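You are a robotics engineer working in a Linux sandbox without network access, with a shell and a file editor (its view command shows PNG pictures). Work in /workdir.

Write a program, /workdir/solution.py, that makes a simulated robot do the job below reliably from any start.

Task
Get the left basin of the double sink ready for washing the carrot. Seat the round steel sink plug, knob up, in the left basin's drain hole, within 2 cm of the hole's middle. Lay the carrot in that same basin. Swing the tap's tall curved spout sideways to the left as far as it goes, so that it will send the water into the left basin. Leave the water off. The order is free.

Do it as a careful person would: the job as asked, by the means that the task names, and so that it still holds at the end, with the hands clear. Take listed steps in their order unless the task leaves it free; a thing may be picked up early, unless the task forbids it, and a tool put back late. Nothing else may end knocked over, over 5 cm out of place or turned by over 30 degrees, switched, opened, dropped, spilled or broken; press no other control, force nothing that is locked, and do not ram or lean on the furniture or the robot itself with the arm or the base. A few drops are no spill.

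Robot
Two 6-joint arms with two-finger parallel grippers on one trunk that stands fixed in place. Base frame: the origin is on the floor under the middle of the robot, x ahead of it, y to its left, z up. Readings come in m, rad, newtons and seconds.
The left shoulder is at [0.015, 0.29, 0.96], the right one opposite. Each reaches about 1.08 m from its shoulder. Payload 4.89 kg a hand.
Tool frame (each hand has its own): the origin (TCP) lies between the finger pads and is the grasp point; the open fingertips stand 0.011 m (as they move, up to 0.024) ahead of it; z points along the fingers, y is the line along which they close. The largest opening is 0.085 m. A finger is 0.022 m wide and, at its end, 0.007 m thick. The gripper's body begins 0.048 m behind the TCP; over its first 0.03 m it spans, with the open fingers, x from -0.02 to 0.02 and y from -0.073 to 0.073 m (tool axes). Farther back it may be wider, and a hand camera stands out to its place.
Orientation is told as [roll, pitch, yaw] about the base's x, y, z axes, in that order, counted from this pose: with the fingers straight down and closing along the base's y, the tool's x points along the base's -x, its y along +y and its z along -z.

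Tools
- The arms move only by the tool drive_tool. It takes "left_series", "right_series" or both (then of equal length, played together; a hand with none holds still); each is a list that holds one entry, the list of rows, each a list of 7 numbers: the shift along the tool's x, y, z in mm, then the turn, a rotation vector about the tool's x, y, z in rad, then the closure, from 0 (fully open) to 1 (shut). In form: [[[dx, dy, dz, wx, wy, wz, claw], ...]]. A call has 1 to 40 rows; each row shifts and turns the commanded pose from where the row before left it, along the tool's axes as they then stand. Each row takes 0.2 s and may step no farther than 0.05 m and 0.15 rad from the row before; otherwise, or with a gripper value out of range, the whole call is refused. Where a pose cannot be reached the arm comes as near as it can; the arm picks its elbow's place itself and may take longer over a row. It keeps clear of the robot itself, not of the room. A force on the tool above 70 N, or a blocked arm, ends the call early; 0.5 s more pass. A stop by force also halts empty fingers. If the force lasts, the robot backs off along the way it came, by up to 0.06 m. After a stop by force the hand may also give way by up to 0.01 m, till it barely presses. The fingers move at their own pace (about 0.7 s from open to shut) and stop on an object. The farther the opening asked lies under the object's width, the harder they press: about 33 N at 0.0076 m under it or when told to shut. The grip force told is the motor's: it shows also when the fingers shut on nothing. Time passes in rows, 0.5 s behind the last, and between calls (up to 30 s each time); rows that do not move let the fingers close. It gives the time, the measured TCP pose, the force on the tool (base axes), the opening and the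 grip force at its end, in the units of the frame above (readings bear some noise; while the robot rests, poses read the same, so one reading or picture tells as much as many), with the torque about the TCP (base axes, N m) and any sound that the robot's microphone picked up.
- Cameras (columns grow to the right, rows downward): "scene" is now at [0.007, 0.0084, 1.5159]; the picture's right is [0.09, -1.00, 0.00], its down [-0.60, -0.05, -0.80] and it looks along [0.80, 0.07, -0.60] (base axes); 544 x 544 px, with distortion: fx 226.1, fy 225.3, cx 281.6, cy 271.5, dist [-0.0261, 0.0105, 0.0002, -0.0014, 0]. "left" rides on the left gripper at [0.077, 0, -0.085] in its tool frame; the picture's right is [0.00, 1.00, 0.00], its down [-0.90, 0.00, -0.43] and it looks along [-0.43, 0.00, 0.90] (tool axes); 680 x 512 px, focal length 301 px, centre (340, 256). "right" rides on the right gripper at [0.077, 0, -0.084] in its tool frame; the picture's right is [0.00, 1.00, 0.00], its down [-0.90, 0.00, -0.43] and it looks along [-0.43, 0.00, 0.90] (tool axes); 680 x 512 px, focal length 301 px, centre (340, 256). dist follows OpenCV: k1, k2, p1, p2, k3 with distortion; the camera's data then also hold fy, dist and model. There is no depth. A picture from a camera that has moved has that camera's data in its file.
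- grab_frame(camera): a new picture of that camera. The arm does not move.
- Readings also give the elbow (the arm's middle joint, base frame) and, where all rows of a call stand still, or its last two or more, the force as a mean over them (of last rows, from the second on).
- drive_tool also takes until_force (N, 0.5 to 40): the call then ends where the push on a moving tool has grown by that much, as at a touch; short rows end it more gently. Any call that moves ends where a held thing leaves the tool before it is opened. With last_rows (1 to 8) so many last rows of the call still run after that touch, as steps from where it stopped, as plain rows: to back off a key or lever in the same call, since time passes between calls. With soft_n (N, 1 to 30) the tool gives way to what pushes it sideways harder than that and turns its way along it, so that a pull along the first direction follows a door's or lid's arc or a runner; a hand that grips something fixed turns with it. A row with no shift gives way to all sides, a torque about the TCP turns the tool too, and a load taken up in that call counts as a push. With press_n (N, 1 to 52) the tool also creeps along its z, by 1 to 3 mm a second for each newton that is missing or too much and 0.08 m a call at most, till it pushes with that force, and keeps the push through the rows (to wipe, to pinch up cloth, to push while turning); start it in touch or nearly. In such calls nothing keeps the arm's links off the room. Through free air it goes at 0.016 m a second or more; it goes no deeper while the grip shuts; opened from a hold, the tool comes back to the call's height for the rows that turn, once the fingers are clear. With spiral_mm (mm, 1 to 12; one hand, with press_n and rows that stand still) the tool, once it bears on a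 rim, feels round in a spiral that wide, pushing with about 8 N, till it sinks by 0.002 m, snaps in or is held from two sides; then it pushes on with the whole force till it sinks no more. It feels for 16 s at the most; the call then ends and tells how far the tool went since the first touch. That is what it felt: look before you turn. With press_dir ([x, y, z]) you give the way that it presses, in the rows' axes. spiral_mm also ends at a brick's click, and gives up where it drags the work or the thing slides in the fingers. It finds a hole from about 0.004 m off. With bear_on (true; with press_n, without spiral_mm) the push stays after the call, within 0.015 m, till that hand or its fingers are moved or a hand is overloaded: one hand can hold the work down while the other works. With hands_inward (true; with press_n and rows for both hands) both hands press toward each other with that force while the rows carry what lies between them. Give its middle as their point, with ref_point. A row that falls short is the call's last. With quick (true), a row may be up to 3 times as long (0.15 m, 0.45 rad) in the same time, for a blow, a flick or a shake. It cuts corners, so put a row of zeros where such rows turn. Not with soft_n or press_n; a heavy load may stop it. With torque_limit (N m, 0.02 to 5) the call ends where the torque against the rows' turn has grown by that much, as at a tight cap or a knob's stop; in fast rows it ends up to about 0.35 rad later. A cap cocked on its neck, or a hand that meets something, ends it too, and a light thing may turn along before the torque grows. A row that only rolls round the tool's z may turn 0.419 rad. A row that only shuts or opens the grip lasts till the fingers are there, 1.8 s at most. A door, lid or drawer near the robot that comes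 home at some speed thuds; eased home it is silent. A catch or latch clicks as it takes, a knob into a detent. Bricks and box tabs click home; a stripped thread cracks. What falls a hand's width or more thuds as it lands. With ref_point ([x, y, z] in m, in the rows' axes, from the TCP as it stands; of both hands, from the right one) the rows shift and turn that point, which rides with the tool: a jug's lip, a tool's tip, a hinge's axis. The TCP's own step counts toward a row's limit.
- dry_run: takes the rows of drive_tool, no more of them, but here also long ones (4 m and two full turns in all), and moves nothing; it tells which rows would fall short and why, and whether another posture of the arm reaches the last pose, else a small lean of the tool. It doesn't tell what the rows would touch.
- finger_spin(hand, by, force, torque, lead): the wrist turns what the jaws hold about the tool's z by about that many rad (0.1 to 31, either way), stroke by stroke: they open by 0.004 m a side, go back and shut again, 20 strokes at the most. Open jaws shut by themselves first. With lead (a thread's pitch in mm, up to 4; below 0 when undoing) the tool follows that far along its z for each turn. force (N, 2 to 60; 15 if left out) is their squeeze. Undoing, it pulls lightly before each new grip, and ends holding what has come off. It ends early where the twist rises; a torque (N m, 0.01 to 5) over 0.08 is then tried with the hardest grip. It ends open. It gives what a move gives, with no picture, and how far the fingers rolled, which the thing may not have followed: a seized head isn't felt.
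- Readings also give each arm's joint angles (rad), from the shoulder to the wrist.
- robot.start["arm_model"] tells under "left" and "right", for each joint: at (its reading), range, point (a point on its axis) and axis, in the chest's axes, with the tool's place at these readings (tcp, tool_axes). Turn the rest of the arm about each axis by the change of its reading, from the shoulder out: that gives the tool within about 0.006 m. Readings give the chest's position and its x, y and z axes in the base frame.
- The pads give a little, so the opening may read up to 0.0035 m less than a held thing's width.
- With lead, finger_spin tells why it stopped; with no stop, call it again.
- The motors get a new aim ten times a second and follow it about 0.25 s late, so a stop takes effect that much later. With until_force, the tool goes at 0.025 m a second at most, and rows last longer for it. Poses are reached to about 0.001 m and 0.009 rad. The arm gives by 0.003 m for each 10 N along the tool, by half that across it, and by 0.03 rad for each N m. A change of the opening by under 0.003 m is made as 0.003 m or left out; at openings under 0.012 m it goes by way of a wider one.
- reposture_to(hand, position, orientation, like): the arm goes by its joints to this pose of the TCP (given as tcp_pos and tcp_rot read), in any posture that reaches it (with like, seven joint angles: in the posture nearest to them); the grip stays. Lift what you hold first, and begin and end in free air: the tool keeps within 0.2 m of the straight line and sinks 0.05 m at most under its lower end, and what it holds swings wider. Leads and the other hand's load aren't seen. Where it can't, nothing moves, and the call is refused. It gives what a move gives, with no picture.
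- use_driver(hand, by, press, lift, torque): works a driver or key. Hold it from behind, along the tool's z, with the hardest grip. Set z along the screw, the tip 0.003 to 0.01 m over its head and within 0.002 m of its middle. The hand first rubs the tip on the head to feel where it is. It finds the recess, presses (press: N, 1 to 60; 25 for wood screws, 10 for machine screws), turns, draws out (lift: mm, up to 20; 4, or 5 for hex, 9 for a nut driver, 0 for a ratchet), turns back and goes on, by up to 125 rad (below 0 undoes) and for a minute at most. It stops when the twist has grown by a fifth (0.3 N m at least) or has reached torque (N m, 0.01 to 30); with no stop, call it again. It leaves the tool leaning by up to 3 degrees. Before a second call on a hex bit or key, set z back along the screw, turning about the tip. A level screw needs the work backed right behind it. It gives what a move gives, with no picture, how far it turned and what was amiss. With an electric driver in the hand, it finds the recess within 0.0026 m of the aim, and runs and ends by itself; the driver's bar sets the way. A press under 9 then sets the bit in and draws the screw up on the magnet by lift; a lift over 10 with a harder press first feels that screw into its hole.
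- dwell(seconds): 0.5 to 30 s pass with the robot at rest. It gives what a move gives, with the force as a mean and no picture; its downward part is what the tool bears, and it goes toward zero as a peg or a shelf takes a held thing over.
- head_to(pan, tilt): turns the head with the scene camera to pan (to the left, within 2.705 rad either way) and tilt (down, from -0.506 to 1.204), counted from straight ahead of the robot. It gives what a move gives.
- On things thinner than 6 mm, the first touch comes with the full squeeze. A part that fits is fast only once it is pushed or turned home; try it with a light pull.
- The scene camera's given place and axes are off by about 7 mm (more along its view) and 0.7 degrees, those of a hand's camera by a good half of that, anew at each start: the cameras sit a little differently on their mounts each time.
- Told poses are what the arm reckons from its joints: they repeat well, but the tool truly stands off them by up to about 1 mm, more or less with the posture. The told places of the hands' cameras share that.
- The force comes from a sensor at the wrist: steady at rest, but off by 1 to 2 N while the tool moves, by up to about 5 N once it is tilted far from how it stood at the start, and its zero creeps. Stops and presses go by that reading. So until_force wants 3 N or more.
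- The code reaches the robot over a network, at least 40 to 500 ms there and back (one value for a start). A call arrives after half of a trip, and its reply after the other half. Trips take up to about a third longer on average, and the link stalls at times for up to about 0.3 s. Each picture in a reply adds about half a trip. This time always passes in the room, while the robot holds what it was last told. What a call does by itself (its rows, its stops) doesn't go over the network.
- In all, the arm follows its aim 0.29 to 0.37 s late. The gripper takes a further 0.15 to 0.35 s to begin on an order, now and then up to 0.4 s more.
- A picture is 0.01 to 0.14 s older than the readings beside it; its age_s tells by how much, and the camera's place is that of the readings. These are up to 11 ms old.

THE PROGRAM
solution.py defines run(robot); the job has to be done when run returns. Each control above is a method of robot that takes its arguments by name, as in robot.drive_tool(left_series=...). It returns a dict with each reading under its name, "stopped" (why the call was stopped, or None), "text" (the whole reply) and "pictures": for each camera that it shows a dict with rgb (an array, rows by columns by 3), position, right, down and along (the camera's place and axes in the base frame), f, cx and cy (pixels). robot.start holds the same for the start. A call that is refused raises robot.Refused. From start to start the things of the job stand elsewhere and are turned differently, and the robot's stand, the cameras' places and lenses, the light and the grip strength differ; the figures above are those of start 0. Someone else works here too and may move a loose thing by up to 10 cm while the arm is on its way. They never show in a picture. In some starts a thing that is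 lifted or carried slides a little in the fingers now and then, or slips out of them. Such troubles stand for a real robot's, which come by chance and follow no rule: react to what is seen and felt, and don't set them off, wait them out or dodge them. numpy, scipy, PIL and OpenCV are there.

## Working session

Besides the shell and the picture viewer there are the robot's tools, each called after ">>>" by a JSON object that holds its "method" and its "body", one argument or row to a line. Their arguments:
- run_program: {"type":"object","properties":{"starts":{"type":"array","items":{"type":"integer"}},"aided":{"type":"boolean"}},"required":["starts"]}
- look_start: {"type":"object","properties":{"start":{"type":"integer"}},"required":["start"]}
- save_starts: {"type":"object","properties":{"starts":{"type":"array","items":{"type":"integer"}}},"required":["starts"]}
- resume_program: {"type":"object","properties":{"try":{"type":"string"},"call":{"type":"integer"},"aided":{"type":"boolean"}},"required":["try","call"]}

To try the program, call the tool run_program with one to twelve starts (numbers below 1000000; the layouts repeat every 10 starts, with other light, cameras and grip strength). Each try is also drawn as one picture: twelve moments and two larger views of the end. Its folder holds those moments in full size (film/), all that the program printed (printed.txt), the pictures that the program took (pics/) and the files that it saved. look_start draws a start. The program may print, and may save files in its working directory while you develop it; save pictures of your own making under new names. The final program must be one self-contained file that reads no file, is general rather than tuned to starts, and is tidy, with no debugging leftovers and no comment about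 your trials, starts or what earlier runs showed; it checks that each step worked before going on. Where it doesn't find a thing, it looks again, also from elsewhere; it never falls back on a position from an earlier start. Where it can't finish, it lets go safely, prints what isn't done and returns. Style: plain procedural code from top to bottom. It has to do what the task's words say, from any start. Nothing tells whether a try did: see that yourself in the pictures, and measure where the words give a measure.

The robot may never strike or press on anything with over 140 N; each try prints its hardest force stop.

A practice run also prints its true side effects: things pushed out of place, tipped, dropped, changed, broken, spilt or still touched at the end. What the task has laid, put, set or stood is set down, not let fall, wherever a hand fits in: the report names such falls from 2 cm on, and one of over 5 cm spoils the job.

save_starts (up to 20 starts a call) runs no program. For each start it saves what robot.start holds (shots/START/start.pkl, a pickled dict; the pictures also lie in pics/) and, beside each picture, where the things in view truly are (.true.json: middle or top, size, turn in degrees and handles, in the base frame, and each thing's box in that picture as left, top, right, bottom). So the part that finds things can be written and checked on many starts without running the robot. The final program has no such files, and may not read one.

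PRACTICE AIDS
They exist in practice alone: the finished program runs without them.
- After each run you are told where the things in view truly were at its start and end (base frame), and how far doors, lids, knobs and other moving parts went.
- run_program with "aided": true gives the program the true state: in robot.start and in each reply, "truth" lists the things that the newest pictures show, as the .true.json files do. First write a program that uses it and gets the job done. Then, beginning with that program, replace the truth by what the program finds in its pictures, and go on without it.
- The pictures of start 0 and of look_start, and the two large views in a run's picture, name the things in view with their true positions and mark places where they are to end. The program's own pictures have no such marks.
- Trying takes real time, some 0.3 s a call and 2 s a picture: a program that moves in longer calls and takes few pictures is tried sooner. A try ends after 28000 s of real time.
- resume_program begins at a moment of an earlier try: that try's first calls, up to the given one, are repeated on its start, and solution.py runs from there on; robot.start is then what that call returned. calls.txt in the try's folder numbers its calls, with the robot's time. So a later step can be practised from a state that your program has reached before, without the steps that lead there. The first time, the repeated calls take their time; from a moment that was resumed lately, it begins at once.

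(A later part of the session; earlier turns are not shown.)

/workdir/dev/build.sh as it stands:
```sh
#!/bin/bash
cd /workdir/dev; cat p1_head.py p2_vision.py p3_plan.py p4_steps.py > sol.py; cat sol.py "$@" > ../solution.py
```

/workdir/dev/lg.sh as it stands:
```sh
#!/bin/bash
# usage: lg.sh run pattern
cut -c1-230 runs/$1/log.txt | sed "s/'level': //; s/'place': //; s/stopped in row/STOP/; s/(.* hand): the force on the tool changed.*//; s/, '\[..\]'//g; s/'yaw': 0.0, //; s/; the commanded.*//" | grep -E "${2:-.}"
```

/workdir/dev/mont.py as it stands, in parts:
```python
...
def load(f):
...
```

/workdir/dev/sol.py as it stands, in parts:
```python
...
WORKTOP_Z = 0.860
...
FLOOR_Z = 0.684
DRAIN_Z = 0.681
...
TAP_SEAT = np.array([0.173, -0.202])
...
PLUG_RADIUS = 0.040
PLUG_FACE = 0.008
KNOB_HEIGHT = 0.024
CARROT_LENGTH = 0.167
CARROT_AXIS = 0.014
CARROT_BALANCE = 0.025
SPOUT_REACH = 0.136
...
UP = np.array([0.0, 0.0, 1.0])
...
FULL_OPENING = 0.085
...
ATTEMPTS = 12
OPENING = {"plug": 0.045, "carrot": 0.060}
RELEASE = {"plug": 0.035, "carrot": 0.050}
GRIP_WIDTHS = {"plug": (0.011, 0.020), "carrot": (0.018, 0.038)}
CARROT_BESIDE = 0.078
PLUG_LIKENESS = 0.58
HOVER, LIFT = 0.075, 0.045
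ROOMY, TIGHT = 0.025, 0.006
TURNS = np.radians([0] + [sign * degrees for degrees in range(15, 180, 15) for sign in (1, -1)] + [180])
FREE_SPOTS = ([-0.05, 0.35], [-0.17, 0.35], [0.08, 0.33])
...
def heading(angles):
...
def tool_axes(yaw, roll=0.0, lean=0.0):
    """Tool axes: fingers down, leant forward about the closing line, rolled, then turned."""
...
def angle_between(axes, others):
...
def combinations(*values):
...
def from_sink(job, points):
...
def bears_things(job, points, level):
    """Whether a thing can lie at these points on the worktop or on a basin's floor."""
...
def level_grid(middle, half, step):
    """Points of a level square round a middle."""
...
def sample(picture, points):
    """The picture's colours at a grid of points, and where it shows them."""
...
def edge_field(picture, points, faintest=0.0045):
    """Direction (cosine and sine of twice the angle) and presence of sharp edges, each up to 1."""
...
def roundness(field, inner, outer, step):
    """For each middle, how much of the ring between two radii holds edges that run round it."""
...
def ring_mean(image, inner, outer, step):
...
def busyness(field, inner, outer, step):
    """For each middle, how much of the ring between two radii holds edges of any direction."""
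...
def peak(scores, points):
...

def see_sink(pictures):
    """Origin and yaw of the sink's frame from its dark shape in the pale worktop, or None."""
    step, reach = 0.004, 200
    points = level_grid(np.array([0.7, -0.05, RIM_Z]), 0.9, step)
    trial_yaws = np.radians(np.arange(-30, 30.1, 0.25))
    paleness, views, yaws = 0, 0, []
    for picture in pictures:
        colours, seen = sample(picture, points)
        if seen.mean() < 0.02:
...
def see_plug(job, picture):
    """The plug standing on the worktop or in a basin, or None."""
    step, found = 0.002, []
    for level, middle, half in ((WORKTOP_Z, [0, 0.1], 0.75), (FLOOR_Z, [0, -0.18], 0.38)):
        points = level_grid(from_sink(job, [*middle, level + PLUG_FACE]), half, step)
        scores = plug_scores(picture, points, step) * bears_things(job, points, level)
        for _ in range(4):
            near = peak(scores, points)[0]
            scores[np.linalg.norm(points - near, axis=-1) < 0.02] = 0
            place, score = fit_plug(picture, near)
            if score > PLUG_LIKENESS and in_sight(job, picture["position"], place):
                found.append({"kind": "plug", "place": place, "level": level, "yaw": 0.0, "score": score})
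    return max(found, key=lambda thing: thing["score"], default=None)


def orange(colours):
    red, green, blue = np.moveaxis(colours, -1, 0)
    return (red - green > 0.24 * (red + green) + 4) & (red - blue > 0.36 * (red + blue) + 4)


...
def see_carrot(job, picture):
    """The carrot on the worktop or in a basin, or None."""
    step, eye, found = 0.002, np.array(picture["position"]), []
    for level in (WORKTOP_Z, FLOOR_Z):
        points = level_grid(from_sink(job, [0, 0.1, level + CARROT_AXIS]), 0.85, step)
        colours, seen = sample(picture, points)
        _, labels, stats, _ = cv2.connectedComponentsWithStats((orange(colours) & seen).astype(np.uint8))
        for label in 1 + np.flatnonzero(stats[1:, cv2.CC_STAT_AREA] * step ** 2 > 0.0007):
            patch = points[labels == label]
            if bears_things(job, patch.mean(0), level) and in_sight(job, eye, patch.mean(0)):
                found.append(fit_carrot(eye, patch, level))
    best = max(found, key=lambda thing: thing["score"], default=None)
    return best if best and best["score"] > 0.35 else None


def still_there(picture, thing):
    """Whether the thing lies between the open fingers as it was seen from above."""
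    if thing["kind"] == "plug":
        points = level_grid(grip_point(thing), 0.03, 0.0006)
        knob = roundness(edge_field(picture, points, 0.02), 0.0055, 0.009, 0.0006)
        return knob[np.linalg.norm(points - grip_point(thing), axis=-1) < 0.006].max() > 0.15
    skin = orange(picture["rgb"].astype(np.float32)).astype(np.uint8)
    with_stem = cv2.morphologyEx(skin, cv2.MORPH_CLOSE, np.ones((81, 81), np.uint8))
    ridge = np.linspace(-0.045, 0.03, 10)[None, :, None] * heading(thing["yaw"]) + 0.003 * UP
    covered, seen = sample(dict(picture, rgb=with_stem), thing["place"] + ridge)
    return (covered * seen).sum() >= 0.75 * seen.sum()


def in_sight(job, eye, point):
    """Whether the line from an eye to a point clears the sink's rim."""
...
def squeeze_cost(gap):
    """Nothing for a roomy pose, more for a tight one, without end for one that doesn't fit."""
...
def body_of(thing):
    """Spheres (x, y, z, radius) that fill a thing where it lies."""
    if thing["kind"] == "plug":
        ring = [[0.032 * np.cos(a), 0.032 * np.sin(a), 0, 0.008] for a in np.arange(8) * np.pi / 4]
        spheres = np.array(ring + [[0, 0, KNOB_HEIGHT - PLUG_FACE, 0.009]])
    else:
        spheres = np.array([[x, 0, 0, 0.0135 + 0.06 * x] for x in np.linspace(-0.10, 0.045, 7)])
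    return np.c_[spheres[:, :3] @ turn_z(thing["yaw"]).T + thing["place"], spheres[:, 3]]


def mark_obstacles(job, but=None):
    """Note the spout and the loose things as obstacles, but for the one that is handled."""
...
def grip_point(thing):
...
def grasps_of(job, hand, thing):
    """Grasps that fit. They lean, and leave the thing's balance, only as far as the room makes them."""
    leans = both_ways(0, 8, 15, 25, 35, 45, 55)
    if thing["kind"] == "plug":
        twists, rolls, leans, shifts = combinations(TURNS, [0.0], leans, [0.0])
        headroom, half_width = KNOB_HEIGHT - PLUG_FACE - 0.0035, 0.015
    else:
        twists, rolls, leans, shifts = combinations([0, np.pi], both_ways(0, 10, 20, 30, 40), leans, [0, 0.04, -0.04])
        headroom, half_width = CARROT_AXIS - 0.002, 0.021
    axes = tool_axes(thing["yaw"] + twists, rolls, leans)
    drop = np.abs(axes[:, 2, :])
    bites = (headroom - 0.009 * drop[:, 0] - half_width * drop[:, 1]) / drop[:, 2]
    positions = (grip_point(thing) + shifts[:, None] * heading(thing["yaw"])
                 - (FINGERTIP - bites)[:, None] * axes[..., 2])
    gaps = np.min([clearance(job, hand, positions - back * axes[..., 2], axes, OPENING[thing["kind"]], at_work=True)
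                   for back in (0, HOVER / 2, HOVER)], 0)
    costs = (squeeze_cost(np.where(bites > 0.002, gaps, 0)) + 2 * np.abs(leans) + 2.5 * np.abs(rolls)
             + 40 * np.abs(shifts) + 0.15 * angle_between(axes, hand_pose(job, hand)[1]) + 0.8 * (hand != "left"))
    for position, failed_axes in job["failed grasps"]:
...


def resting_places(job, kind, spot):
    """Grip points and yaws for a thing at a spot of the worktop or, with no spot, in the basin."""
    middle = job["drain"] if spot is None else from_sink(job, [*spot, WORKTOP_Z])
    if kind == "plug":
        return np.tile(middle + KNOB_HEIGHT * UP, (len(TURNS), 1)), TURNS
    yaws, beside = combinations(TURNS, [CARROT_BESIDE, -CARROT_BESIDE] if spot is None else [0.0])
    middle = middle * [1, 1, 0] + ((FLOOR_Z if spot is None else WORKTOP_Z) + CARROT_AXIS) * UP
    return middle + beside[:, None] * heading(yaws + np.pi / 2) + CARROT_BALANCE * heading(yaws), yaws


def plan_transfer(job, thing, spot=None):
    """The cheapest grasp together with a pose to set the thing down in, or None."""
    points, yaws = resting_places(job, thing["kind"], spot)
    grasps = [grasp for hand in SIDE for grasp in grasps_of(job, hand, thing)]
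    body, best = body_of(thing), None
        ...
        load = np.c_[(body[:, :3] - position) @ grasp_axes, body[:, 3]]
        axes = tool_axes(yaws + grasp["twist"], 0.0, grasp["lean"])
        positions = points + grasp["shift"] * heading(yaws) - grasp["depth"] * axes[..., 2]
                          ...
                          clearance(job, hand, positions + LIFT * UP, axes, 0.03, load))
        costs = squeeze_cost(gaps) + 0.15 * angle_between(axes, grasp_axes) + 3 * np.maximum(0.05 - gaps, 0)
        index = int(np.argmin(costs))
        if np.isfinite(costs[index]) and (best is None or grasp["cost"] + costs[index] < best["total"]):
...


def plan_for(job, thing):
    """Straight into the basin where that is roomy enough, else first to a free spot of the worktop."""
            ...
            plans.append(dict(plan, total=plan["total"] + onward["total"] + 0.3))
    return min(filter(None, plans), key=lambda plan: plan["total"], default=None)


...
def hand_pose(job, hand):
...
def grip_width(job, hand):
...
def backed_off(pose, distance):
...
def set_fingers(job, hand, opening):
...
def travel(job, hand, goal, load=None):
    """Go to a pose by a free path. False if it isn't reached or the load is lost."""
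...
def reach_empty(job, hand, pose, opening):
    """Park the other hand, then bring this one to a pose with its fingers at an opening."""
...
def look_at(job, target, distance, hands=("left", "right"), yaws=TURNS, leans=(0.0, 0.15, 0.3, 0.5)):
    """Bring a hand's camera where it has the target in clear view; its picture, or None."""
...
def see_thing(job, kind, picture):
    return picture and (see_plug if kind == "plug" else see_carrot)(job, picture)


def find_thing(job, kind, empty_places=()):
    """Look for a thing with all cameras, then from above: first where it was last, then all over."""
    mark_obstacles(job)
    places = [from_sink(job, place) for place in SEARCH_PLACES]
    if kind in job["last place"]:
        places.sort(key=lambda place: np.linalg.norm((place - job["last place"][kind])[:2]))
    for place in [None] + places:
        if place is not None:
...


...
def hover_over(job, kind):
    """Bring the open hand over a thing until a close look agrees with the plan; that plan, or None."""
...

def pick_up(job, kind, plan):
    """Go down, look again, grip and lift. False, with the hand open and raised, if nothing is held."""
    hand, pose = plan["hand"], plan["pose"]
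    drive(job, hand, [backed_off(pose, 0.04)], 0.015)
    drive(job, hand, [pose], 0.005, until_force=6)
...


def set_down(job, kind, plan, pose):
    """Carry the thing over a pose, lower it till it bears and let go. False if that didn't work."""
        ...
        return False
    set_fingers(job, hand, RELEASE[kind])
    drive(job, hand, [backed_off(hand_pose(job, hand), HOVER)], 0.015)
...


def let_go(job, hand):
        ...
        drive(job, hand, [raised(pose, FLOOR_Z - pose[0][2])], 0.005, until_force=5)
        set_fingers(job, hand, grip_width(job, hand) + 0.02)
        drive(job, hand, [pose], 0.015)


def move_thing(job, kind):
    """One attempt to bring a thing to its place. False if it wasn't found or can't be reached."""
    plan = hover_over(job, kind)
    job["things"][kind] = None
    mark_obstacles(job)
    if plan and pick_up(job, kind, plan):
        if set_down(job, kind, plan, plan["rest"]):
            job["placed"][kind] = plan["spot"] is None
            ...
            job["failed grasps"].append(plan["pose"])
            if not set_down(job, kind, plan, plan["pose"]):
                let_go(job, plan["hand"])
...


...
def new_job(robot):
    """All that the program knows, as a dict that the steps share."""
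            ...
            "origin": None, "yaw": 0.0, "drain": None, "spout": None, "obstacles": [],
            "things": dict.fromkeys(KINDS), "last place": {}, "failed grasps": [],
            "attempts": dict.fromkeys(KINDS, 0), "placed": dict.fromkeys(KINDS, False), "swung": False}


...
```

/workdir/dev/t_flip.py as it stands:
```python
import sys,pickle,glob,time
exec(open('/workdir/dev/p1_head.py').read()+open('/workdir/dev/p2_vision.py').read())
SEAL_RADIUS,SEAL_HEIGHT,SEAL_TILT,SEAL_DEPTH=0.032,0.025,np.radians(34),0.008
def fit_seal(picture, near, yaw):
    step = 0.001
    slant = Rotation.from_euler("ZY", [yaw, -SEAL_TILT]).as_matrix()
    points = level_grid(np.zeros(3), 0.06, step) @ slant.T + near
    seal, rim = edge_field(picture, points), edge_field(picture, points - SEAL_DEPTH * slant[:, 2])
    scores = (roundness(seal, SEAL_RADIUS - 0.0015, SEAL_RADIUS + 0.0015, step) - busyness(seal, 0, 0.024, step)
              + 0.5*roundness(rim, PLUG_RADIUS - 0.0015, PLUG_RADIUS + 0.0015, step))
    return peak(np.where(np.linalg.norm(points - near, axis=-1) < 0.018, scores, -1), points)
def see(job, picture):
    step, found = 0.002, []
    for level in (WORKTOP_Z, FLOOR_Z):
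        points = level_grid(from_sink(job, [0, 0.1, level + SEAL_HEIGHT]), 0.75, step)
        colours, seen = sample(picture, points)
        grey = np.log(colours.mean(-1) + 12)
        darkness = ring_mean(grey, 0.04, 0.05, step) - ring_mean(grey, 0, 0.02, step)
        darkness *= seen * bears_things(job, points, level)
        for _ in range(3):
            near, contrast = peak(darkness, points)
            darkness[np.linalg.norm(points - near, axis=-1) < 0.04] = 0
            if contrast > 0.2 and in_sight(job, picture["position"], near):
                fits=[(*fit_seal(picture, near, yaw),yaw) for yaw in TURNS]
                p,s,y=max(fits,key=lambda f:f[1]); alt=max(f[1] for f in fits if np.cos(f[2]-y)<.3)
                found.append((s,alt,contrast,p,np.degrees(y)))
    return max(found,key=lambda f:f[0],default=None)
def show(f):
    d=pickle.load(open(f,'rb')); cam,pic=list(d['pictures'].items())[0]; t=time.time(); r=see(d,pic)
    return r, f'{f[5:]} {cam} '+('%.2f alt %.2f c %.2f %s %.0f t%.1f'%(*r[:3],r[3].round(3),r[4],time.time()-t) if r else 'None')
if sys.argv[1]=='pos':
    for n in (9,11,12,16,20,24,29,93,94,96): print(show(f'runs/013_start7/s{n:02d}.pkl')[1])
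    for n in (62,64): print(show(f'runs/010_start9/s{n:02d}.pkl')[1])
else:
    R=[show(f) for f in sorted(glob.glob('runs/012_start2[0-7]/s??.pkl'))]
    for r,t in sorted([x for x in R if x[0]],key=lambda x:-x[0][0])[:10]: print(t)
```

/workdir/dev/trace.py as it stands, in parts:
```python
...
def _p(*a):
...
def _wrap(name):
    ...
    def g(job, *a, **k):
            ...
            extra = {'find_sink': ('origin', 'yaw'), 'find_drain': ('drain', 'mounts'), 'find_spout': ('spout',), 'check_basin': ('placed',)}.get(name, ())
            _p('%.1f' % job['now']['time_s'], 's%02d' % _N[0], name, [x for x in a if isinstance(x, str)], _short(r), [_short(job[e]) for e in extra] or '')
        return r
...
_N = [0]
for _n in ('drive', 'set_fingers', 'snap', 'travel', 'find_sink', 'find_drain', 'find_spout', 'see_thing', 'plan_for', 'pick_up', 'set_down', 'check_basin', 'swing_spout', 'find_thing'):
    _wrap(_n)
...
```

```bash
cd /workdir; mkdir -p dev/v2; cp dev/p?_*.py dev/v2/; python - <<'E'
def sub(f,a,b):
    s=open(f).read(); assert s.count(a)==1,(f,a,s.count(a)); open(f,'w').write(s.replace(a,b))
H,V,P,S=['dev/p1_head.py','dev/p2_vision.py','dev/p3_plan.py','dev/p4_steps.py']
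sub(H,'KNOB_HEIGHT = 0.024\n','KNOB_HEIGHT = 0.024\nSEAL_RADIUS = 0.032\nUPTURNED_HEIGHT, UPTURNED_SLANT = 0.022, 0.6         # the plug lying on its knob and rim (m, rad)\n')
sub(H,'''OPENING = {"plug": 0.045, "carrot": 0.060}
RELEASE = {"plug": 0.035, "carrot": 0.050}
GRIP_WIDTHS = {"plug": (0.011, 0.020), "carrot": (0.018, 0.038)}
''','''OPENING = {"plug": 0.045, "carrot": 0.060, "upturned plug": FULL_OPENING}
RELEASE = {"plug": 0.035, "carrot": 0.050, "upturned plug": FULL_OPENING}
GRIP_WIDTHS = {"plug": (0.011, 0.020), "carrot": (0.018, 0.038), "upturned plug": (0.052, 0.078)}
''')
sub(H,'HOVER, LIFT = 0.075, 0.045','HOVER, LIFT = 0.075, 0.06')
sub(V,'def orange(colours):','''def fit_seal(picture, near, yaw):
    """Middle of the upturned plug near a point, if its raised edge lies toward yaw, and its score."""
    step, slant = 0.001, Rotation.from_euler("ZY", [yaw, -UPTURNED_SLANT]).as_matrix()
    points = level_grid(np.zeros(3), 0.06, step) @ slant.T + near
    seal, rim = (edge_field(picture, points + side * PLUG_FACE / 2 * slant[:, 2]) for side in (1, -1))
    scores = (roundness(seal, SEAL_RADIUS - 0.0015, SEAL_RADIUS + 0.0015, step) - busyness(seal, 0, 0.024, step)
              + 0.5 * roundness(rim, PLUG_RADIUS - 0.0015, PLUG_RADIUS + 0.0015, step))
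    return peak(np.where(np.linalg.norm(points - near, axis=-1) < 0.018, scores, -1), points)


def fit_upturned_plug(pictures, near, level):
    """The upturned plug that best fits all pictures near a point, or None."""
    near, fits = np.r_[near[:2], level + UPTURNED_HEIGHT], []
    for yaw in TURNS:
        places, scores = zip(*(fit_seal(picture, near, yaw) for picture in pictures))
        fits.append({"kind": "upturned plug", "place": np.median(places, 0), "level": level, "yaw": yaw,
                     "score": np.mean(scores)})
    return likeliest(fits, 0.45)


def see_upturned_plug(job, picture):
    """The plug lying with its black seal up, on the worktop or in a basin, or None."""
    step, found = 0.002, []
    for level in (WORKTOP_Z, FLOOR_Z):
        points = level_grid(from_sink(job, [0, 0.1, level + UPTURNED_HEIGHT]), 0.75, step)
        colours, seen = sample(picture, points)
        grey = np.log(colours.mean(-1) + 12)
        darkness = ring_mean(grey, 0.04, 0.05, step) - ring_mean(grey, 0, 0.02, step)
        darkness *= seen * bears_things(job, points, level)
        for _ in range(3):
            near, contrast = peak(darkness, points)
            darkness[np.linalg.norm(points - near, axis=-1) < 0.04] = 0
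            if contrast > 0.3 and in_sight(job, picture["position"], near):
                found.append(fit_upturned_plug([picture], near, level))
    return likeliest(found, 0.55)


def orange(colours):''')
sub(V,'def see_sink(pictures):','''def likeliest(things, least_score):
    return max((thing for thing in things if thing and thing["score"] > least_score),
               key=lambda thing: thing["score"], default=None)


def see_sink(pictures):''')
sub(V,'''            if score > PLUG_LIKENESS and in_sight(job, picture["position"], place):''','''            if in_sight(job, picture["position"], place):''')
sub(V,'''    return max(found, key=lambda thing: thing["score"], default=None)


def fit_seal''','''    return likeliest(found, 0.58)


def fit_seal''')
sub(H,'PLUG_LIKENESS = 0.58\n','')
sub(V,'''    best = max(found, key=lambda thing: thing["score"], default=None)
    return best if best and best["score"] > 0.35 else None
''','''    return likeliest(found, 0.35)
''')
sub(V,'''    if thing["kind"] == "plug":
        points = level_grid(grip_point(thing), 0.03''','''    if thing["kind"] == "upturned plug":
        return True
    if thing["kind"] == "plug":
        points = level_grid(grip_point(thing), 0.03''')
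sub(P,'''    else:
        spheres = np.array([[x, 0, 0,''','''    elif thing["kind"] == "upturned plug":
        spheres = np.array([[0, 0, 0, SEAL_RADIUS]])
    else:
        spheres = np.array([[x, 0, 0,''')
sub(P,'''    else:
        twists, rolls, leans, shifts = combinations([0, np.pi], both_ways''','''    elif thing["kind"] == "upturned plug":
        twists, rolls, leans, shifts = combinations([0, np.pi], [0.0], leans, [0.0])
        headroom, half_width = UPTURNED_HEIGHT, 0.0
    else:
        twists, rolls, leans, shifts = combinations([0, np.pi], both_ways''')
s=open(P).read(); a=s.index('def resting_places'); b=s.index('def plan_transfer')
s=s[:a]+'''def resting_places(job, kind, spot):
    """Grip points, yaws and tilts for a thing at a spot of the worktop or, with no spot, in the basin."""
    middle = job["drain"] if spot is None else from_sink(job, [*spot, WORKTOP_Z])
    if kind == "plug":
        return np.tile(middle + KNOB_HEIGHT * UP, (len(TURNS), 1)), TURNS, 0 * TURNS
    if kind == "upturned plug":
        yaws, tilts = combinations(TURNS, np.radians([0, 90, 100, 110]))
        return middle + (0.004 + SEAL_RADIUS * np.sin(UPTURNED_SLANT + tilts))[:, None] * UP, yaws, tilts
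    yaws, beside = combinations(TURNS, [CARROT_BESIDE, -CARROT_BESIDE] if spot is None else [0.0])
    middle = middle * [1, 1, 0] + ((FLOOR_Z if spot is None else WORKTOP_Z) + CARROT_AXIS) * UP
    return middle + beside[:, None] * heading(yaws + np.pi / 2) + CARROT_BALANCE * heading(yaws), yaws, 0 * yaws


'''+s[b:]; open(P,'w').write(s)
sub(P,'points, yaws = resting_places','points, yaws, tilts = resting_places')
sub(P,'''0.0, grasp["lean"])''','''0.0, grasp["lean"] + tilts * np.cos(grasp["twist"]))''')
sub(P,'''        costs = squeeze_cost(gaps) + 0.15 * angle_between(axes, grasp_axes) + 3 * np.maximum(0.05 - gaps, 0)
''','''        costs = (squeeze_cost(gaps) + 0.15 * angle_between(axes, grasp_axes) + 3 * np.maximum(0.05 - gaps, 0)
                 + 4 * (tilts.max() - tilts))
''')
sub(P,'''    return min(filter(None, plans), key=lambda plan: plan["total"], default=None)''','''    return cheapest(plans)''')
sub(P,'def plan_for(job','''def cheapest(plans):
    return min(filter(None, plans), key=lambda plan: plan["total"], default=None)


def plan_for(job''')
sub(S,'''    return picture and (see_plug if kind == "plug" else see_carrot)(job, picture)''','''    finders = {"plug": see_plug, "carrot": see_carrot, "upturned plug": see_upturned_plug}
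    return picture and finders[kind](job, picture)''')
sub(S,'''def move_thing(job, kind):
    """One attempt to bring a thing to its place. False if it wasn't found or can't be reached."""
    plan = hover_over(job, kind)
''','''def hover_over_upturned_plug(job):
    """Measure a plug that lies upside down and bring the hand over it; a plan to turn it over, or None."""
    thing = find_thing(job, "upturned plug")
    views = [look_at(job, thing["place"], 0.25, yaws=TURNS + yaw) for yaw in (0.0, 1.5, -1.5)] if thing else []
    thing = any(views) and fit_upturned_plug(list(filter(None, views)), thing["place"], thing["level"])
    plan = thing and cheapest(plan_transfer(job, thing, spot) for spot in FREE_SPOTS)
    if plan and reach_empty(job, plan["hand"], backed_off(plan["pose"], HOVER), FULL_OPENING):
        return dict(plan, thing=thing)
    return None


def move_thing(job, kind):
    """One attempt to bring a thing to its place, or nearer to it. False if it wasn't found or reached."""
    plan = hover_over(job, kind) or kind == "plug" and hover_over_upturned_plug(job)
''')
sub(S,'''    if plan and pick_up(job, kind, plan):
        if set_down(job, kind, plan, plan["rest"]):''','''    if plan and pick_up(job, plan):
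        if set_down(job, plan, plan["rest"]):''')
sub(S,'if not set_down(job, kind, plan, plan["pose"]):','if not set_down(job, plan, plan["pose"]):')
sub(S,'def pick_up(job, kind, plan):','def pick_up(job, plan):')
sub(S,'''    hand, pose = plan["hand"], plan["pose"]
''','''    hand, pose, kind = plan["hand"], plan["pose"], plan["thing"]["kind"]
''')
sub(S,'def set_down(job, kind, plan, pose):','def set_down(job, plan, pose):')
sub(S,'set_fingers(job, hand, RELEASE[kind])','set_fingers(job, hand, RELEASE[plan["thing"]["kind"]])')
sub(S,'''    if kind in job["last place"]:
        places.sort(key=lambda place: np.linalg.norm((place - job["last place"][kind])[:2]))
''','''    if job["last place"] is not None:
        places.sort(key=lambda place: np.linalg.norm((place - job["last place"])[:2]))
''')
s=open(S).read(); s=s.replace('job["last place"][kind]','job["last place"]').replace('"last place": {}','"last place": None'); open(S,'w').write(s)
sub(S,'''then from above: first where it was last, then all over."""''','''then from above: first near the last work, then all over."""''')
sub(S,'''set_fingers(job, hand, grip_width(job, hand) + 0.02)''','''set_fingers(job, hand, min(grip_width(job, hand) + 0.02, FULL_OPENING))''')
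t=open('dev/trace.py').read()
t=t.replace("[x for x in a if isinstance(x, str)]","[x for x in a if isinstance(x, str)] or [x['thing']['kind'] for x in a if isinstance(x, dict) and 'thing' in x]").replace("'find_thing'):","'find_thing', 'hover_over_upturned_plug'):")
open('dev/trace.py','w').write(t)
E
dev/build.sh trace.py; cat > dev/t_flipplan.py <<'E'
import sys,time,pickle
exec(open('/workdir/dev/sol.py').read())
class Rb: pass
rng=np.random.default_rng(0)
for s in (7,4):
  r=Rb(); r.start=pickle.load(open(f'/workdir/shots/{s}/start.pkl','rb')); job=new_job(r)
  job['drain']=np.array([*{7:(.557,-.032),4:(.807,-.082)}[s],DRAIN_Z]); job['origin']=job['drain']*[1,1,0]; job['spout']={'pivot':TAP_SEAT,'angle':.35}; mark_obstacles(job)
  for p in ([0,0,FLOOR_Z],[-.06,.06,FLOOR_Z],[-.11,.04,FLOOR_Z],[0,.11,FLOOR_Z],[-.05,.35,WORKTOP_Z],[-.17,.35,WORKTOP_Z]):
    out=[]; t=time.time()
    for yaw in np.radians(np.arange(0,360,45)):
        th=dict(kind='upturned plug',place=from_sink(job,p)+UPTURNED_HEIGHT*UP,yaw=yaw,level=p[2])
        pl=cheapest(plan_transfer(job,th,sp) for sp in FREE_SPOTS)
        out.append('   NONE    ' if not pl else '%s%d %+03.0f>%+03.0f'%(pl['hand'][0],pl['twist'],np.degrees(pl['lean']),np.degrees(np.arcsin(pl['rest'][1][2,0]))*-1))
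    print(s,p[:2],*out,'%.0fs'%(time.time()-t),sep=' | ')
E
python dev/t_flipplan.py
```

```text
7 | [0, 0] | l0 +00>-00 | l3 +35>-55 | l0 +00>-00 | r3 +25>-65 | l3 +00>-00 | l3 +25>-65 | l3 +00>-00 | r3 +25>-65 | 3s
7 | [-0.06, 0.06] | l0 -45>+45 | l0 +00>-00 | l0 +00>-00 | l3 +00>-00 | l3 +00>-00 | l3 +00>-00 | l3 +35>-55 | r3 +35>-55 | 3s
7 | [-0.11, 0.04] | l0 -45>+45 | l3 +08>+08 |    NONE     | l3 -25>-25 | l3 -25>-25 | l0 +08>+08 |    NONE     | l0 -45>+45 | 2s
7 | [0, 0.11] |    NONE     | l0 +25>+25 | l0 +25>+25 | l3 -35>-35 |    NONE     | l3 +25>-65 | l3 +35>-55 | r3 +35>-55 | 1s
7 | [-0.05, 0.35] | l0 +00>-00 | l0 +00>-00 | l3 +25>-65 | l3 +35>-55 | l3 +35>-55 | l3 +35>-55 | l3 +35>-55 | l0 -45>+45 | 5s
7 | [-0.17, 0.35] | r3 +25>-65 | l0 +00>-00 | l3 +35>-55 | l3 +25>-65 | r3 +35>-55 | l3 +35>-55 | l3 +35>-55 | l0 -45>+45 | 5s
4 | [0, 0] | l0 +00>-00 | l0 +00>-00 | l0 +00>-00 | r3 +25>-65 | l3 +00>-00 | l3 +25>-65 | l3 +00>-00 | r3 +25>-65 | 3s
4 | [-0.06, 0.06] | l0 +00>-00 | l0 +00>-00 | l0 +00>-00 | l3 +00>-00 | l3 +00>-00 | l3 +00>-00 | l3 +25>-65 | r3 +35>-55 | 2s
4 | [-0.11, 0.04] | l0 -25>-25 | l3 +08>+08 |    NONE     | l3 -15>-15 | l3 -25>-25 | l0 +08>+08 |    NONE     | r3 +35>-55 | 1s
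4 | [0, 0.11] |    NONE     |    NONE     | l0 +15>+15 | r3 -25>-25 |    NONE     |    NONE     | l3 +25>-65 | r3 +25>-65 | 0s
4 | [-0.05, 0.35] | l0 +00>-00 | l0 +00>-00 | l3 +25>-65 | l3 +35>-55 | l3 +35>-55 | l3 +35>-55 | l3 +35>-55 | l3 +25>-65 | 3s
4 | [-0.17, 0.35] | l0 +00>-00 | l3 +25>-65 | l3 +35>-55 | l3 +35>-55 | l3 +35>-55 | l3 +35>-55 | l3 +35>-55 | l0 -45>+45 | 4s
```

```bash
cd /workdir; python - <<'E'
def sub(f,a,b):
    s=open(f).read(); assert s.count(a)==1,(f,a,s.count(a)); open(f,'w').write(s.replace(a,b))
P='dev/p3_plan.py'
sub(P,'''        return middle + (0.004 + SEAL_RADIUS * np.sin(UPTURNED_SLANT + tilts))[:, None] * UP, yaws, tilts
''','''        heights = 0.004 + SEAL_RADIUS * np.sin(UPTURNED_SLANT + tilts)
        # Where it can't be tilted at once, it is laid with the raised edge to the robot for the next grip.
        useful = (tilts > 0) | (np.cos(yaws) < -0.45)
        return middle + heights[useful, None] * UP, yaws[useful], tilts[useful]
''')
E
cat > dev/x_flip.py <<'E'


_left = [4]
_sd = set_down
def _truth(job):
    r = job['robot'].grab_frame(camera='left')
    t = [(t['centre'], t.get('tilt')) for t in r.get('truth', []) if t['name'] == 'sink plug']
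    _p('TRUTH', t)
    return t
def set_down(job, plan, pose):
    if _left[0] and plan['thing']['kind'] == 'plug':
        _left[0] -= 1
        p = from_sink(job, [0.02, 0.02, 0.97])
        for yaw in (np.pi / 2, np.pi / 3, 2 * np.pi / 3, 0.0):
            for lean in (-1.45, 1.45):
                if travel(job, plan['hand'], (p, tool_axes(yaw * (1 if lean < 0 else -1), 0.0, lean)), plan['load']):
                    set_fingers(job, plan['hand'], 0.05); set_fingers(job, plan['hand'], 0.0)
                    look_at(job, job['drain'], 0.38)
                    t = _truth(job)
                    if t and t[0][1] > 90: _left[0] = 0
                    return False
    r = _sd(job, plan, pose)
    if plan['thing']['kind'] == 'upturned plug': _truth(job)
    return r
def swing_spout(job): return True
_mt = move_thing
def move_thing(job, kind): return kind == 'plug' and _mt(job, kind)
def undone(job): return []
E
dev/build.sh trace.py x_flip.py; python dev/t_flipplan.py | cut -c1-130
```

```text
7 | [0, 0] | l0 +00>-00 | l3 +35>-55 | l0 +00>-00 | r3 +25>-65 | l3 +00>-00 | l3 +25>-65 | l3 +00>-00 | r3 +25>-65 | 3s
7 | [-0.06, 0.06] | l0 -45>+45 | l0 +00>-00 | l0 +00>-00 | l3 +00>-00 | l3 +00>-00 | l3 +00>-00 | l3 +35>-55 | r3 +35>-55 | 3s
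7 | [-0.11, 0.04] | l0 -45>+45 | l3 +08>+08 |    NONE     | l3 -25>-25 | l3 -25>-25 | l0 +08>+08 |    NONE     | l0 -45>+45 | 1s
7 | [0, 0.11] |    NONE     | l0 +25>+25 | l0 +25>+25 | l3 -35>-35 |    NONE     | l3 +25>-65 | l3 +35>-55 | r3 +35>-55 | 1s
7 | [-0.05, 0.35] | l0 +00>-00 | l0 +00>-00 | l3 +25>-65 | l3 +35>-55 | l3 +35>-55 | l3 +35>-55 | l3 +35>-55 | l0 -45>+45 | 4s
7 | [-0.17, 0.35] | r3 +25>-65 | l0 +00>-00 | l3 +35>-55 | l3 +25>-65 | r3 +35>-55 | l3 +35>-55 | l3 +35>-55 | l0 -45>+45 | 5s
4 | [0, 0] | l0 +00>-00 | l0 +00>-00 | l0 +00>-00 | r3 +25>-65 | l3 +00>-00 | l3 +25>-65 | l3 +00>-00 | r3 +25>-65 | 2s
4 | [-0.06, 0.06] | l0 +00>-00 | l0 +00>-00 | l0 +00>-00 | l3 +00>-00 | l3 +00>-00 | l3 +00>-00 | l3 +25>-65 | r3 +35>-55 | 2s
4 | [-0.11, 0.04] | l0 -25>-25 | l3 +08>+08 |    NONE     | l3 -15>-15 | l3 -25>-25 | l0 +08>+08 |    NONE     | r3 +35>-55 | 1s
4 | [0, 0.11] |    NONE     |    NONE     | l0 +15>+15 | r3 -25>-25 |    NONE     |    NONE     | l3 +25>-65 | r3 +25>-65 | 0s
4 | [-0.05, 0.35] | l0 +00>-00 | l0 +00>-00 | l3 +25>-65 | l3 +35>-55 | l3 +35>-55 | l3 +35>-55 | l3 +35>-55 | l3 +25>-65 | 3s
4 | [-0.17, 0.35] | l0 +00>-00 | l3 +25>-65 | l3 +35>-55 | l3 +35>-55 | l3 +35>-55 | l3 +35>-55 | l3 +35>-55 | l0 -45>+45 | 4s
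```

>>> {"method": "run_program", "body": {
  "starts": [2,5,8,4],
  "aided": true
}}

```text
start 2: the program ran to its end; ended at 371 s after 194 calls; force stops 0; side effects: plug left was dropped, not set down; spout was not taken as far as it goes; picture: runs/014_start2/film.png
truly, at the start (base frame, m): sink plug middle [0.297, 0.234, 0.874], turned -83.0 degrees; left plug hole top [0.557, -0.032, 0.68], turned -90.0 degrees; carrot middle [0.396, 0.482, 0.876], turned -48.0 degrees; left sink basin top [0.557, -0.032, 0.684], turned -90.0 degrees; tap spout middle [0.687, -0.25, 1.131], turned to 20.0 degrees (shut 20.0, open -45.0)
truly, at the end (base frame, m): sink plug middle [0.556, -0.032, 0.694], turned -37.0 degrees; left plug hole top [0.557, -0.032, 0.68], turned -90.0 degrees; carrot middle [0.396, 0.482, 0.876], turned -48.0 degrees; left sink basin top [0.557, -0.032, 0.684], turned -90.0 degrees; tap spout middle [0.687, -0.25, 1.131], turned to 20.0 degrees (shut 20.0, open -45.0); bin liner middle [0.672, 0.568, 1.132]; scrap bin middle [0.672, 0.568, 1.102], turned -90.0 degrees
truly, parts that move: tap spout turns from 20 (shut) to -45 (open) degrees: 20 at the start, 20 to 20 on the way, 20 at the end; tap lever turns from 0 (shut) to 35 (open) degrees: 0 at the start, 0 to 0 on the way, 0 at the end; tap temperature knob turns from 0 (shut) to 80 (open) degrees: 0 at the start, 0 to 0 on the way, 0 at the end; tip-out tray turns from 0 (shut) to 40 (open) degrees: -0 at the start, -0 to -0 on the way, -0 at the end; utensil drawer slides from 0 (shut) to 380 (open) mm: 0 at the start, 0 to 0 on the way, 0 at the end
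Done: the left basin is ready.

start 5: the program ran to its end; ended at 466 s after 249 calls; force stops 0; side effects: plug left was dropped, not set down; spout was not taken as far as it goes; picture: runs/014_start5/film.png
truly, at the start (base frame, m): sink plug middle [0.319, 0.435, 0.874], turned -175.0 degrees; left plug hole top [0.557, -0.032, 0.68], turned -90.0 degrees; carrot middle [0.731, 0.328, 0.876], turned -78.0 degrees; left sink basin top [0.557, -0.032, 0.684], turned -90.0 degrees; tap spout middle [0.687, -0.249, 1.131], turned to 20.0 degrees (shut 20.0, open -45.0)
truly, at the end (base frame, m): sink plug middle [0.557, -0.032, 0.694], turned -5.0 degrees; left plug hole top [0.557, -0.032, 0.68], turned -90.0 degrees; carrot middle [0.731, 0.328, 0.876], turned -78.0 degrees; left sink basin top [0.557, -0.032, 0.684], turned -90.0 degrees; tap spout middle [0.687, -0.249, 1.131], turned to 20.0 degrees (shut 20.0, open -45.0); bin liner middle [0.672, 0.569, 1.132]; scrap bin middle [0.672, 0.568, 1.102], turned -90.0 degrees
truly, parts that move: tap spout turns from 20 (shut) to -45 (open) degrees: 20 at the start, 20 to 20 on the way, 20 at the end; tap lever turns from 0 (shut) to 35 (open) degrees: 0 at the start, 0 to 0 on the way, 0 at the end; tap temperature knob turns from 0 (shut) to 80 (open) degrees: 0 at the start, 0 to 0 on the way, 0 at the end; tip-out tray turns from 0 (shut) to 40 (open) degrees: -0 at the start, -0 to -0 on the way, -0 at the end; utensil drawer slides from 0 (shut) to 380 (open) mm: 0 at the start, 0 to 0 on the way, 0 at the end
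Done: the left basin is ready.

start 8: the program ran to its end; ended at 186 s after 84 calls; force stops 0; side effects: plug left was dropped, not set down; spout was not taken as far as it goes; picture: runs/014_start8/film.png
truly, at the start (base frame, m): sink plug middle [0.313, 0.379, 0.874], turned 145.0 degrees; left plug hole top [0.557, 0.019, 0.68], turned -90.0 degrees; carrot middle [0.631, 0.42, 0.876], turned -124.0 degrees; left sink basin top [0.557, 0.019, 0.684], turned -90.0 degrees; tap spout middle [0.687, -0.199, 1.131], turned to 20.0 degrees (shut 20.0, open -45.0)
truly, at the end (base frame, m): sink plug middle [0.558, 0.018, 0.694], turned 28.0 degrees; left plug hole top [0.557, 0.019, 0.68], turned -90.0 degrees; carrot middle [0.631, 0.42, 0.876], turned -124.0 degrees; left sink basin top [0.557, 0.019, 0.684], turned -90.0 degrees; tap spout middle [0.687, -0.199, 1.131], turned to 20.0 degrees (shut 20.0, open -45.0); bin liner middle [0.672, 0.619, 1.132]; scrap bin middle [0.672, 0.618, 1.102], turned -90.0 degrees
truly, parts that move: tap spout turns from 20 (shut) to -45 (open) degrees: 20 at the start, 20 to 20 on the way, 20 at the end; tap lever turns from 0 (shut) to 35 (open) degrees: 0 at the start, 0 to 0 on the way, 0 at the end; tap temperature knob turns from 0 (shut) to 80 (open) degrees: 0 at the start, 0 to 0 on the way, 0 at the end; tip-out tray turns from 0 (shut) to 40 (open) degrees: -0 at the start, -0 to -0 on the way, -0 at the end; utensil drawer slides from 0 (shut) to 380 (open) mm: 0 at the start, 0 to 0 on the way, 0 at the end
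Done: the left basin is ready.

start 4: the program ran to its end; ended at 453 s after 247 calls; force stops 0; side effects: plug left tipped; plug left was dropped, not set down; spout was not taken as far as it goes; picture: runs/014_start4/film.png
truly, at the start (base frame, m): sink plug middle [0.543, 0.187, 0.874], turned 120.0 degrees; left plug hole top [0.807, -0.082, 0.68], turned -90.0 degrees; carrot middle [0.69, 0.381, 0.876], turned -86.0 degrees; left sink basin top [0.807, -0.082, 0.684], turned -90.0 degrees; tap spout middle [0.937, -0.3, 1.131], turned to 20.0 degrees (shut 20.0, open -45.0)
truly, at the end (base frame, m): sink plug middle [0.84, -0.125, 0.717], turned -163.0 degrees; left plug hole top [0.807, -0.082, 0.68], turned -90.0 degrees; carrot middle [0.69, 0.381, 0.876], turned -86.0 degrees; left sink basin top [0.807, -0.082, 0.684], turned -90.0 degrees; tap spout middle [0.937, -0.3, 1.131], turned to 20.0 degrees (shut 20.0, open -45.0)
truly, parts that move: tap spout turns from 20 (shut) to -45 (open) degrees: 20 at the start, 20 to 20 on the way, 20 at the end; tap lever turns from 0 (shut) to 35 (open) degrees: 0 at the start, 0 to 0 on the way, 0 at the end; tap temperature knob turns from 0 (shut) to 80 (open) degrees: 0 at the start, 0 to 0 on the way, 0 at the end; tip-out tray turns from 0 (shut) to 40 (open) degrees: -0 at the start, -0 to -0 on the way, -0 at the end; utensil drawer slides from 0 (shut) to 380 (open) mm: 0 at the start, 0 to 0 on the way, 0 at the end
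Done: the left basin is ready.
```

```bash
cd /workdir; for r in 014_start2 014_start5 014_start4; do echo == $r; dev/lg.sh $r "TRUTH|FAILED|NOT THERE|pick_up|set_down|find_thing|hover_over_up|check_basin|left the tool" | sed "s/{'cost.*'hand'://; s/'pose'://; s/'shift.*//" | cut -c1-135 | head -24; done
```

```text
== 014_start2
44.7 s07 pick_up ['plug'] True 
TRUTH [([0.634, -0.101, 0.698], 0)]
60.5 s09 find_thing ['plug'] {[0.6317, -0.1007, 0.692], 0.684, 'score': 0.919} 
73.8 s11 pick_up ['plug'] True 
TRUTH [([0.654, -0.027, 0.698], 0)]
86.8 s13 find_thing ['plug'] {[0.6503, -0.0267, 0.692], 0.684, 'score': 0.835} 
100.1 s15 pick_up ['plug'] True 
TRUTH [([0.583, 0.066, 0.698], 0)]
114.0 s17 find_thing ['plug'] {[0.5823, 0.066, 0.692], 0.684, 'score': 1.056} 
127.7 s19 pick_up ['plug'] True 
TRUTH [([0.574, -0.104, 0.699], 146)]
178.9 s47 find_thing ['plug'] None 
178.9 s49 find_thing ['upturned plug'] {[0.5719, -0.095, 0.7083], 0.684, 'yaw': -1.047, 'score': 0.938} 
213.6 s52 hover_over_upturned_plug []  'left',  [[0.5701, -0.0987, 0.7087]], 'twist': 0.0, 'lean': 0.0, 
221.2 s53 pick_up ['upturned plug'] True 
236.5 s53 set_down ['upturned plug'] True 
TRUTH [([0.508, 0.311, 0.875], 146)]
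280.8 s80 find_thing ['plug'] None 
280.8 s81 find_thing ['upturned plug'] {[0.5027, 0.3168, 0.886], 0.86, 'yaw': -2.356, 'score': 0.783} 
311.1 s84 hover_over_upturned_plug []  'left',  [[0.5076, 0.3146, 0.8817]], 'twist': 3.142, 'lean': 0.611, 
319.3 s85 pick_up ['upturned plug'] True 
332.6 s85 set_down ['upturned plug'] True 
TRUTH [([0.378, 0.331, 0.874], 0)]
332.6 s86 find_thing ['plug'] {[0.377, 0.3327, 0.868], 0.86, 'score': 0.992} 
== 014_start5
47.9 s07 pick_up ['plug'] True 
   51.5 drive left [0.4205, 0.1963, 0.9796] [0.3, -0.1, 0.0] w 0.0  STOP 15 (left hand): the held thing left the tool
   51.5 TRAVEL FAILED left [0.5759, -0.012, 0.97] [0.4205, 0.1963, 0.9796]
   51.5 TRAVEL FAILED left [0.5759, -0.012, 0.97] [0.4205, 0.1963, 0.9796]
   51.5 TRAVEL FAILED left [0.5759, -0.012, 0.97] [0.4205, 0.1963, 0.9796]
   51.5 TRAVEL FAILED left [0.5759, -0.012, 0.97] [0.4205, 0.1963, 0.9796]
   51.5 TRAVEL FAILED left [0.5759, -0.012, 0.97] [0.4205, 0.1963, 0.9796]
   51.5 TRAVEL FAILED left [0.5759, -0.012, 0.97] [0.4205, 0.1963, 0.9796]
   51.5 TRAVEL FAILED left [0.5759, -0.012, 0.97] [0.4205, 0.1963, 0.9796]
   51.5 TRAVEL FAILED left [0.5759, -0.012, 0.97] [0.4205, 0.1963, 0.9796]
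   51.5 TRAVEL FAILED left [0.5559, -0.032, 0.7755] [0.4205, 0.1963, 0.9796]
51.5 s07 set_down ['plug'] False 
51.5 s08 find_thing ['plug'] {[0.4145, 0.208, 0.868], 0.86, 'score': 0.967} 
63.9 s10 pick_up ['plug'] True 
TRUTH [([0.548, -0.117, 0.698], 0)]
79.8 s12 find_thing ['plug'] {[0.5472, -0.116, 0.692], 0.684, 'score': 1.187} 
92.9 s14 pick_up ['plug'] True 
TRUTH [([0.501, -0.002, 0.698], 0)]
107.5 s16 find_thing ['plug'] {[0.4987, -0.002, 0.692], 0.684, 'score': 1.255} 
121.2 s18 pick_up ['plug'] True 
TRUTH [([0.582, 0.014, 0.698], 138)]
175.5 s46 find_thing ['plug'] None 
175.5 s49 find_thing ['upturned plug'] {[0.5783, 0.0084, 0.7066], 0.684, 'yaw': 1.309, 'score': 0.937} 
210.4 s52 hover_over_upturned_plug []  'left',  [[0.5796, 0.0132, 0.7104]], 'twist': 3.142, 'lean': 0.0, 
== 014_start4
   NOT THERE plug
46.4 s07 pick_up ['plug'] False 
46.4 s08 find_thing ['plug'] {[0.613, 0.2329, 0.868], 0.86, 'score': 0.991} 
58.2 s10 pick_up ['plug'] True 
TRUTH [([0.84, -0.125, 0.717], 90)]
117.1 s38 find_thing ['plug'] None 
188.4 s65 find_thing ['upturned plug'] None 
188.4 s65 hover_over_upturned_plug [] None 
243.8 s92 find_thing ['plug'] None 
316.2 s119 find_thing ['upturned plug'] None 
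316.2 s119 hover_over_upturned_plug [] None 
370.0 s146 find_thing ['plug'] None 
443.5 s173 find_thing ['upturned plug'] None 
443.5 s173 hover_over_upturned_plug [] None 
443.5 s173 check_basin [] None [{'plug': False, 'carrot': False}]
```

```bash
cd /workdir; head -c 1500 runs/013_start1/calls.txt; echo; dev/lg.sh 013_start1 | head -12 | cut -c1-200; grep -l "TRAVEL FAILED right" runs/*/log.txt
```

```text
1 4.4 s drive_tool
2 7.8 s drive_tool
3 8.3 s grab_frame
4 10.9 s drive_tool
5 12.3 s drive_tool
6 13.7 s drive_tool
7 15.1 s drive_tool
8 16.4 s drive_tool
9 17.8 s drive_tool
10 19.2 s drive_tool
11 19.6 s grab_frame
12 23.3 s drive_tool
13 28.7 s drive_tool
14 29.1 s grab_frame
15 34.2 s drive_tool
16 34.6 s grab_frame
17 42.4 s drive_tool
18 42.9 s grab_frame
19 51.2 s drive_tool
20 51.6 s grab_frame
21 54.0 s drive_tool
22 54.5 s grab_frame
23 56.8 s drive_tool
24 59.7 s drive_tool
25 60.1 s grab_frame
26 62.9 s drive_tool
27 64.9 s drive_tool
28 70.7 s drive_tool
29 72.6 s drive_tool
30 74.7 s drive_tool
31 75.2 s grab_frame
32 75.9 s grab_frame
33 79.9 s drive_tool
34 80.4 s grab_frame
35 82.7 s drive_tool
36 85.4 s drive_tool
37 85.8 s grab_frame
38 88.0 s drive_tool
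39 89.9 s drive_tool
40 92.3 s drive_tool
41 92.8 s grab_frame
42 96.1 s drive_tool
43 96.5 s grab_frame
44 98.9 s drive_tool
45 101.8 s drive_tool
46 102.3 s grab_frame
47 104.4 s drive_tool
48 106.3 s drive_tool
49 108.4 s drive_tool
50 110.1 s drive_tool
51 113.8 s drive_tool
52 115.5 s drive_tool
53 117.6 s drive_tool
54 122.1 s drive_tool
55 122.5 s grab_frame
56 127.5 s drive_tool
57 127.9 s grab_frame
58 130.0 s drive_tool
59 130.4 s grab_frame
60 132.5 s drive_tool
61 135.2 s drive_tool
62 135.7 s grab_frame
63 138.0 s drive_tool
64 139.9 s drive_tool
65 145.3 s drive_tool
66 147.0 s drive_tool
67 149.3 s drive_tool
68 149.7 s grab_frame
69 150.3 s grab_frame
70 154.1 s drive_tool
71 154.5 s grab_
0.0 s00 find_sink [] True [[0.552, -0.034, 0.0], -0.004]
0.0 s00 see_thing ['plug'] {[0.4884, 0.392, 0.868], 0.86, 'score': 0.862} 
0.0 s00 see_thing ['carrot'] {[0.7798, 0.2532, 0.874], 0.86, 'yaw': -0.189, 'score': 0.822} 
   13.7 TRAVEL FAILED right [0.4359, -0.3405, 1.2519] [0.4364, -0.3307, 1.2516]
   17.8 TRAVEL FAILED right [0.4484, -0.3701, 1.2519] [0.4364, -0.3307, 1.2516]
19.2 s02 find_spout [] True [{'pivot': [0.173, -0.1976], 'angle': 0.342, 'score': 0.247}]
42.4 s05 find_drain [] True [[0.5574, -0.0302, 0.681], {'left': [[-0.0024, 0.0022, 0.0035], [-0.0059, 0.0032, -0.0018]]}]
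42.4 s05 plan_for [] {'cost': 0.001, 'hand': 'left', 'pose': [[0.4884, 0.392, 0.8945]], 'twist': -1.309, 'lean': 0.0, 'shift': 0.0, 'depth': 0.01, 'total': 0.045, 'spot': None, 'rest': [[0.5574, -0.03
51.2 s06 see_thing ['plug'] {[0.5058, 0.3991, 0.868], 0.86, 'score': 1.003} 
51.2 s06 plan_for [] {'cost': 0.001, 'hand': 'left', 'pose': [[0.5058, 0.3991, 0.8945]], 'twist': -1.309, 'lean': 0.0, 'shift': 0.0, 'depth': 0.01, 'total': 0.044, 'spot': None, 'rest': [[0.5574, -0.0
54.0 s07 see_thing ['plug'] {[0.5072, 0.3978, 0.868], 0.86, 'score': 1.088} 
   59.7 drive left [0.5076, 0.3974, 0.8946] [-0.3, -0.4, -0.4] w 0.0451 6 
runs/008_start1/log.txt
runs/012_start19/log.txt
runs/013_start1/log.txt
runs/013_start7/log.txt
```

```bash
cd /workdir; cat dev/sol.py > solution.py; cat >> solution.py <<'E'


def run(robot):
    job = {'now': robot.dwell(seconds=0.5)}
    p, a = hand_pose(job, 'right')
    s = (np.array([0.012, -0.04, 0]) @ a * 1000).tolist()
    print(job['now']['right_joint angles'], job['now']['right_elbow'], job['now']['right_tcp_rot'])
    print(robot.dry_run(right_series=[[s + [0, 0, 0, 0]]])['text'][:600])
E
```

```text
(no output)
```

>>> {"method": "resume_program", "body": {
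  "try": "013_start1",
  "call": 6,
  "aided": true
}}

```text
start 1: the program ran to its end; ended at 16 s after 2 calls; force stops 0; side effects: spout was not taken as far as it goes; picture: runs/015_start1/film.png
truly, at the start (base frame, m): sink plug middle [0.507, 0.396, 0.874], turned 147.0 degrees; left plug hole top [0.557, -0.032, 0.68], turned -90.0 degrees; carrot middle [0.768, 0.268, 0.876], turned -13.0 degrees; left sink basin top [0.557, -0.032, 0.684], turned -90.0 degrees; tap spout middle [0.687, -0.25, 1.131], turned to 20.0 degrees (shut 20.0, open -45.0)
truly, at the end (base frame, m): sink plug middle [0.507, 0.396, 0.874], turned 147.0 degrees; left plug hole top [0.557, -0.032, 0.68], turned -90.0 degrees; carrot middle [0.768, 0.268, 0.876], turned -13.0 degrees; left sink basin top [0.557, -0.032, 0.684], turned -90.0 degrees; tap spout middle [0.687, -0.25, 1.131], turned to 20.0 degrees (shut 20.0, open -45.0); steel pick middle [0.809, -0.313, 1.22], turned 109.0 degrees; wire whisk middle [0.825, -0.312, 1.262], turned 128.0 degrees; table spoon middle [0.816, -0.313, 1.224], turned 90.0 degrees; serving spoon middle [0.829, -0.412, 1.234], turned 103.0 degrees; bamboo stick middle [0.809, -0.464, 1.258], turned -96.0 degrees; green stirrer middle [0.84, -0.367, 1.254], turned -69.0 degrees; brown stick middle [0.822, -0.463, 1.255], turned -91.0 degrees; steel chopstick middle [0.844, -0.308, 1.249], turned 71.0 degrees; bin liner middle [0.672, 0.568, 1.132]; small spoon middle [0.849, -0.34, 1.222], turned 59.0 degrees; white chopstick middle [0.861, -0.304, 1.256], turned 71.0 degrees
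truly, parts that move: tap spout turns from 20 (shut) to -45 (open) degrees: 20 at the start, 20 to 20 on the way, 20 at the end; tap lever turns from 0 (shut) to 35 (open) degrees: 0 at the start, 0 to 0 on the way, 0 at the end
[-0.668, -0.89, 0.0, 2.231, 2.054, 0.798, -0.684] [-0.195, -0.21, 1.2272] [-0.01, -1.0, 0.325]
right hand would fall short: row 1 (row 1: the arm would meet the robot's body; short by 0.04 m and 0.0 rad; another posture of the arm reaches the last pose)
```

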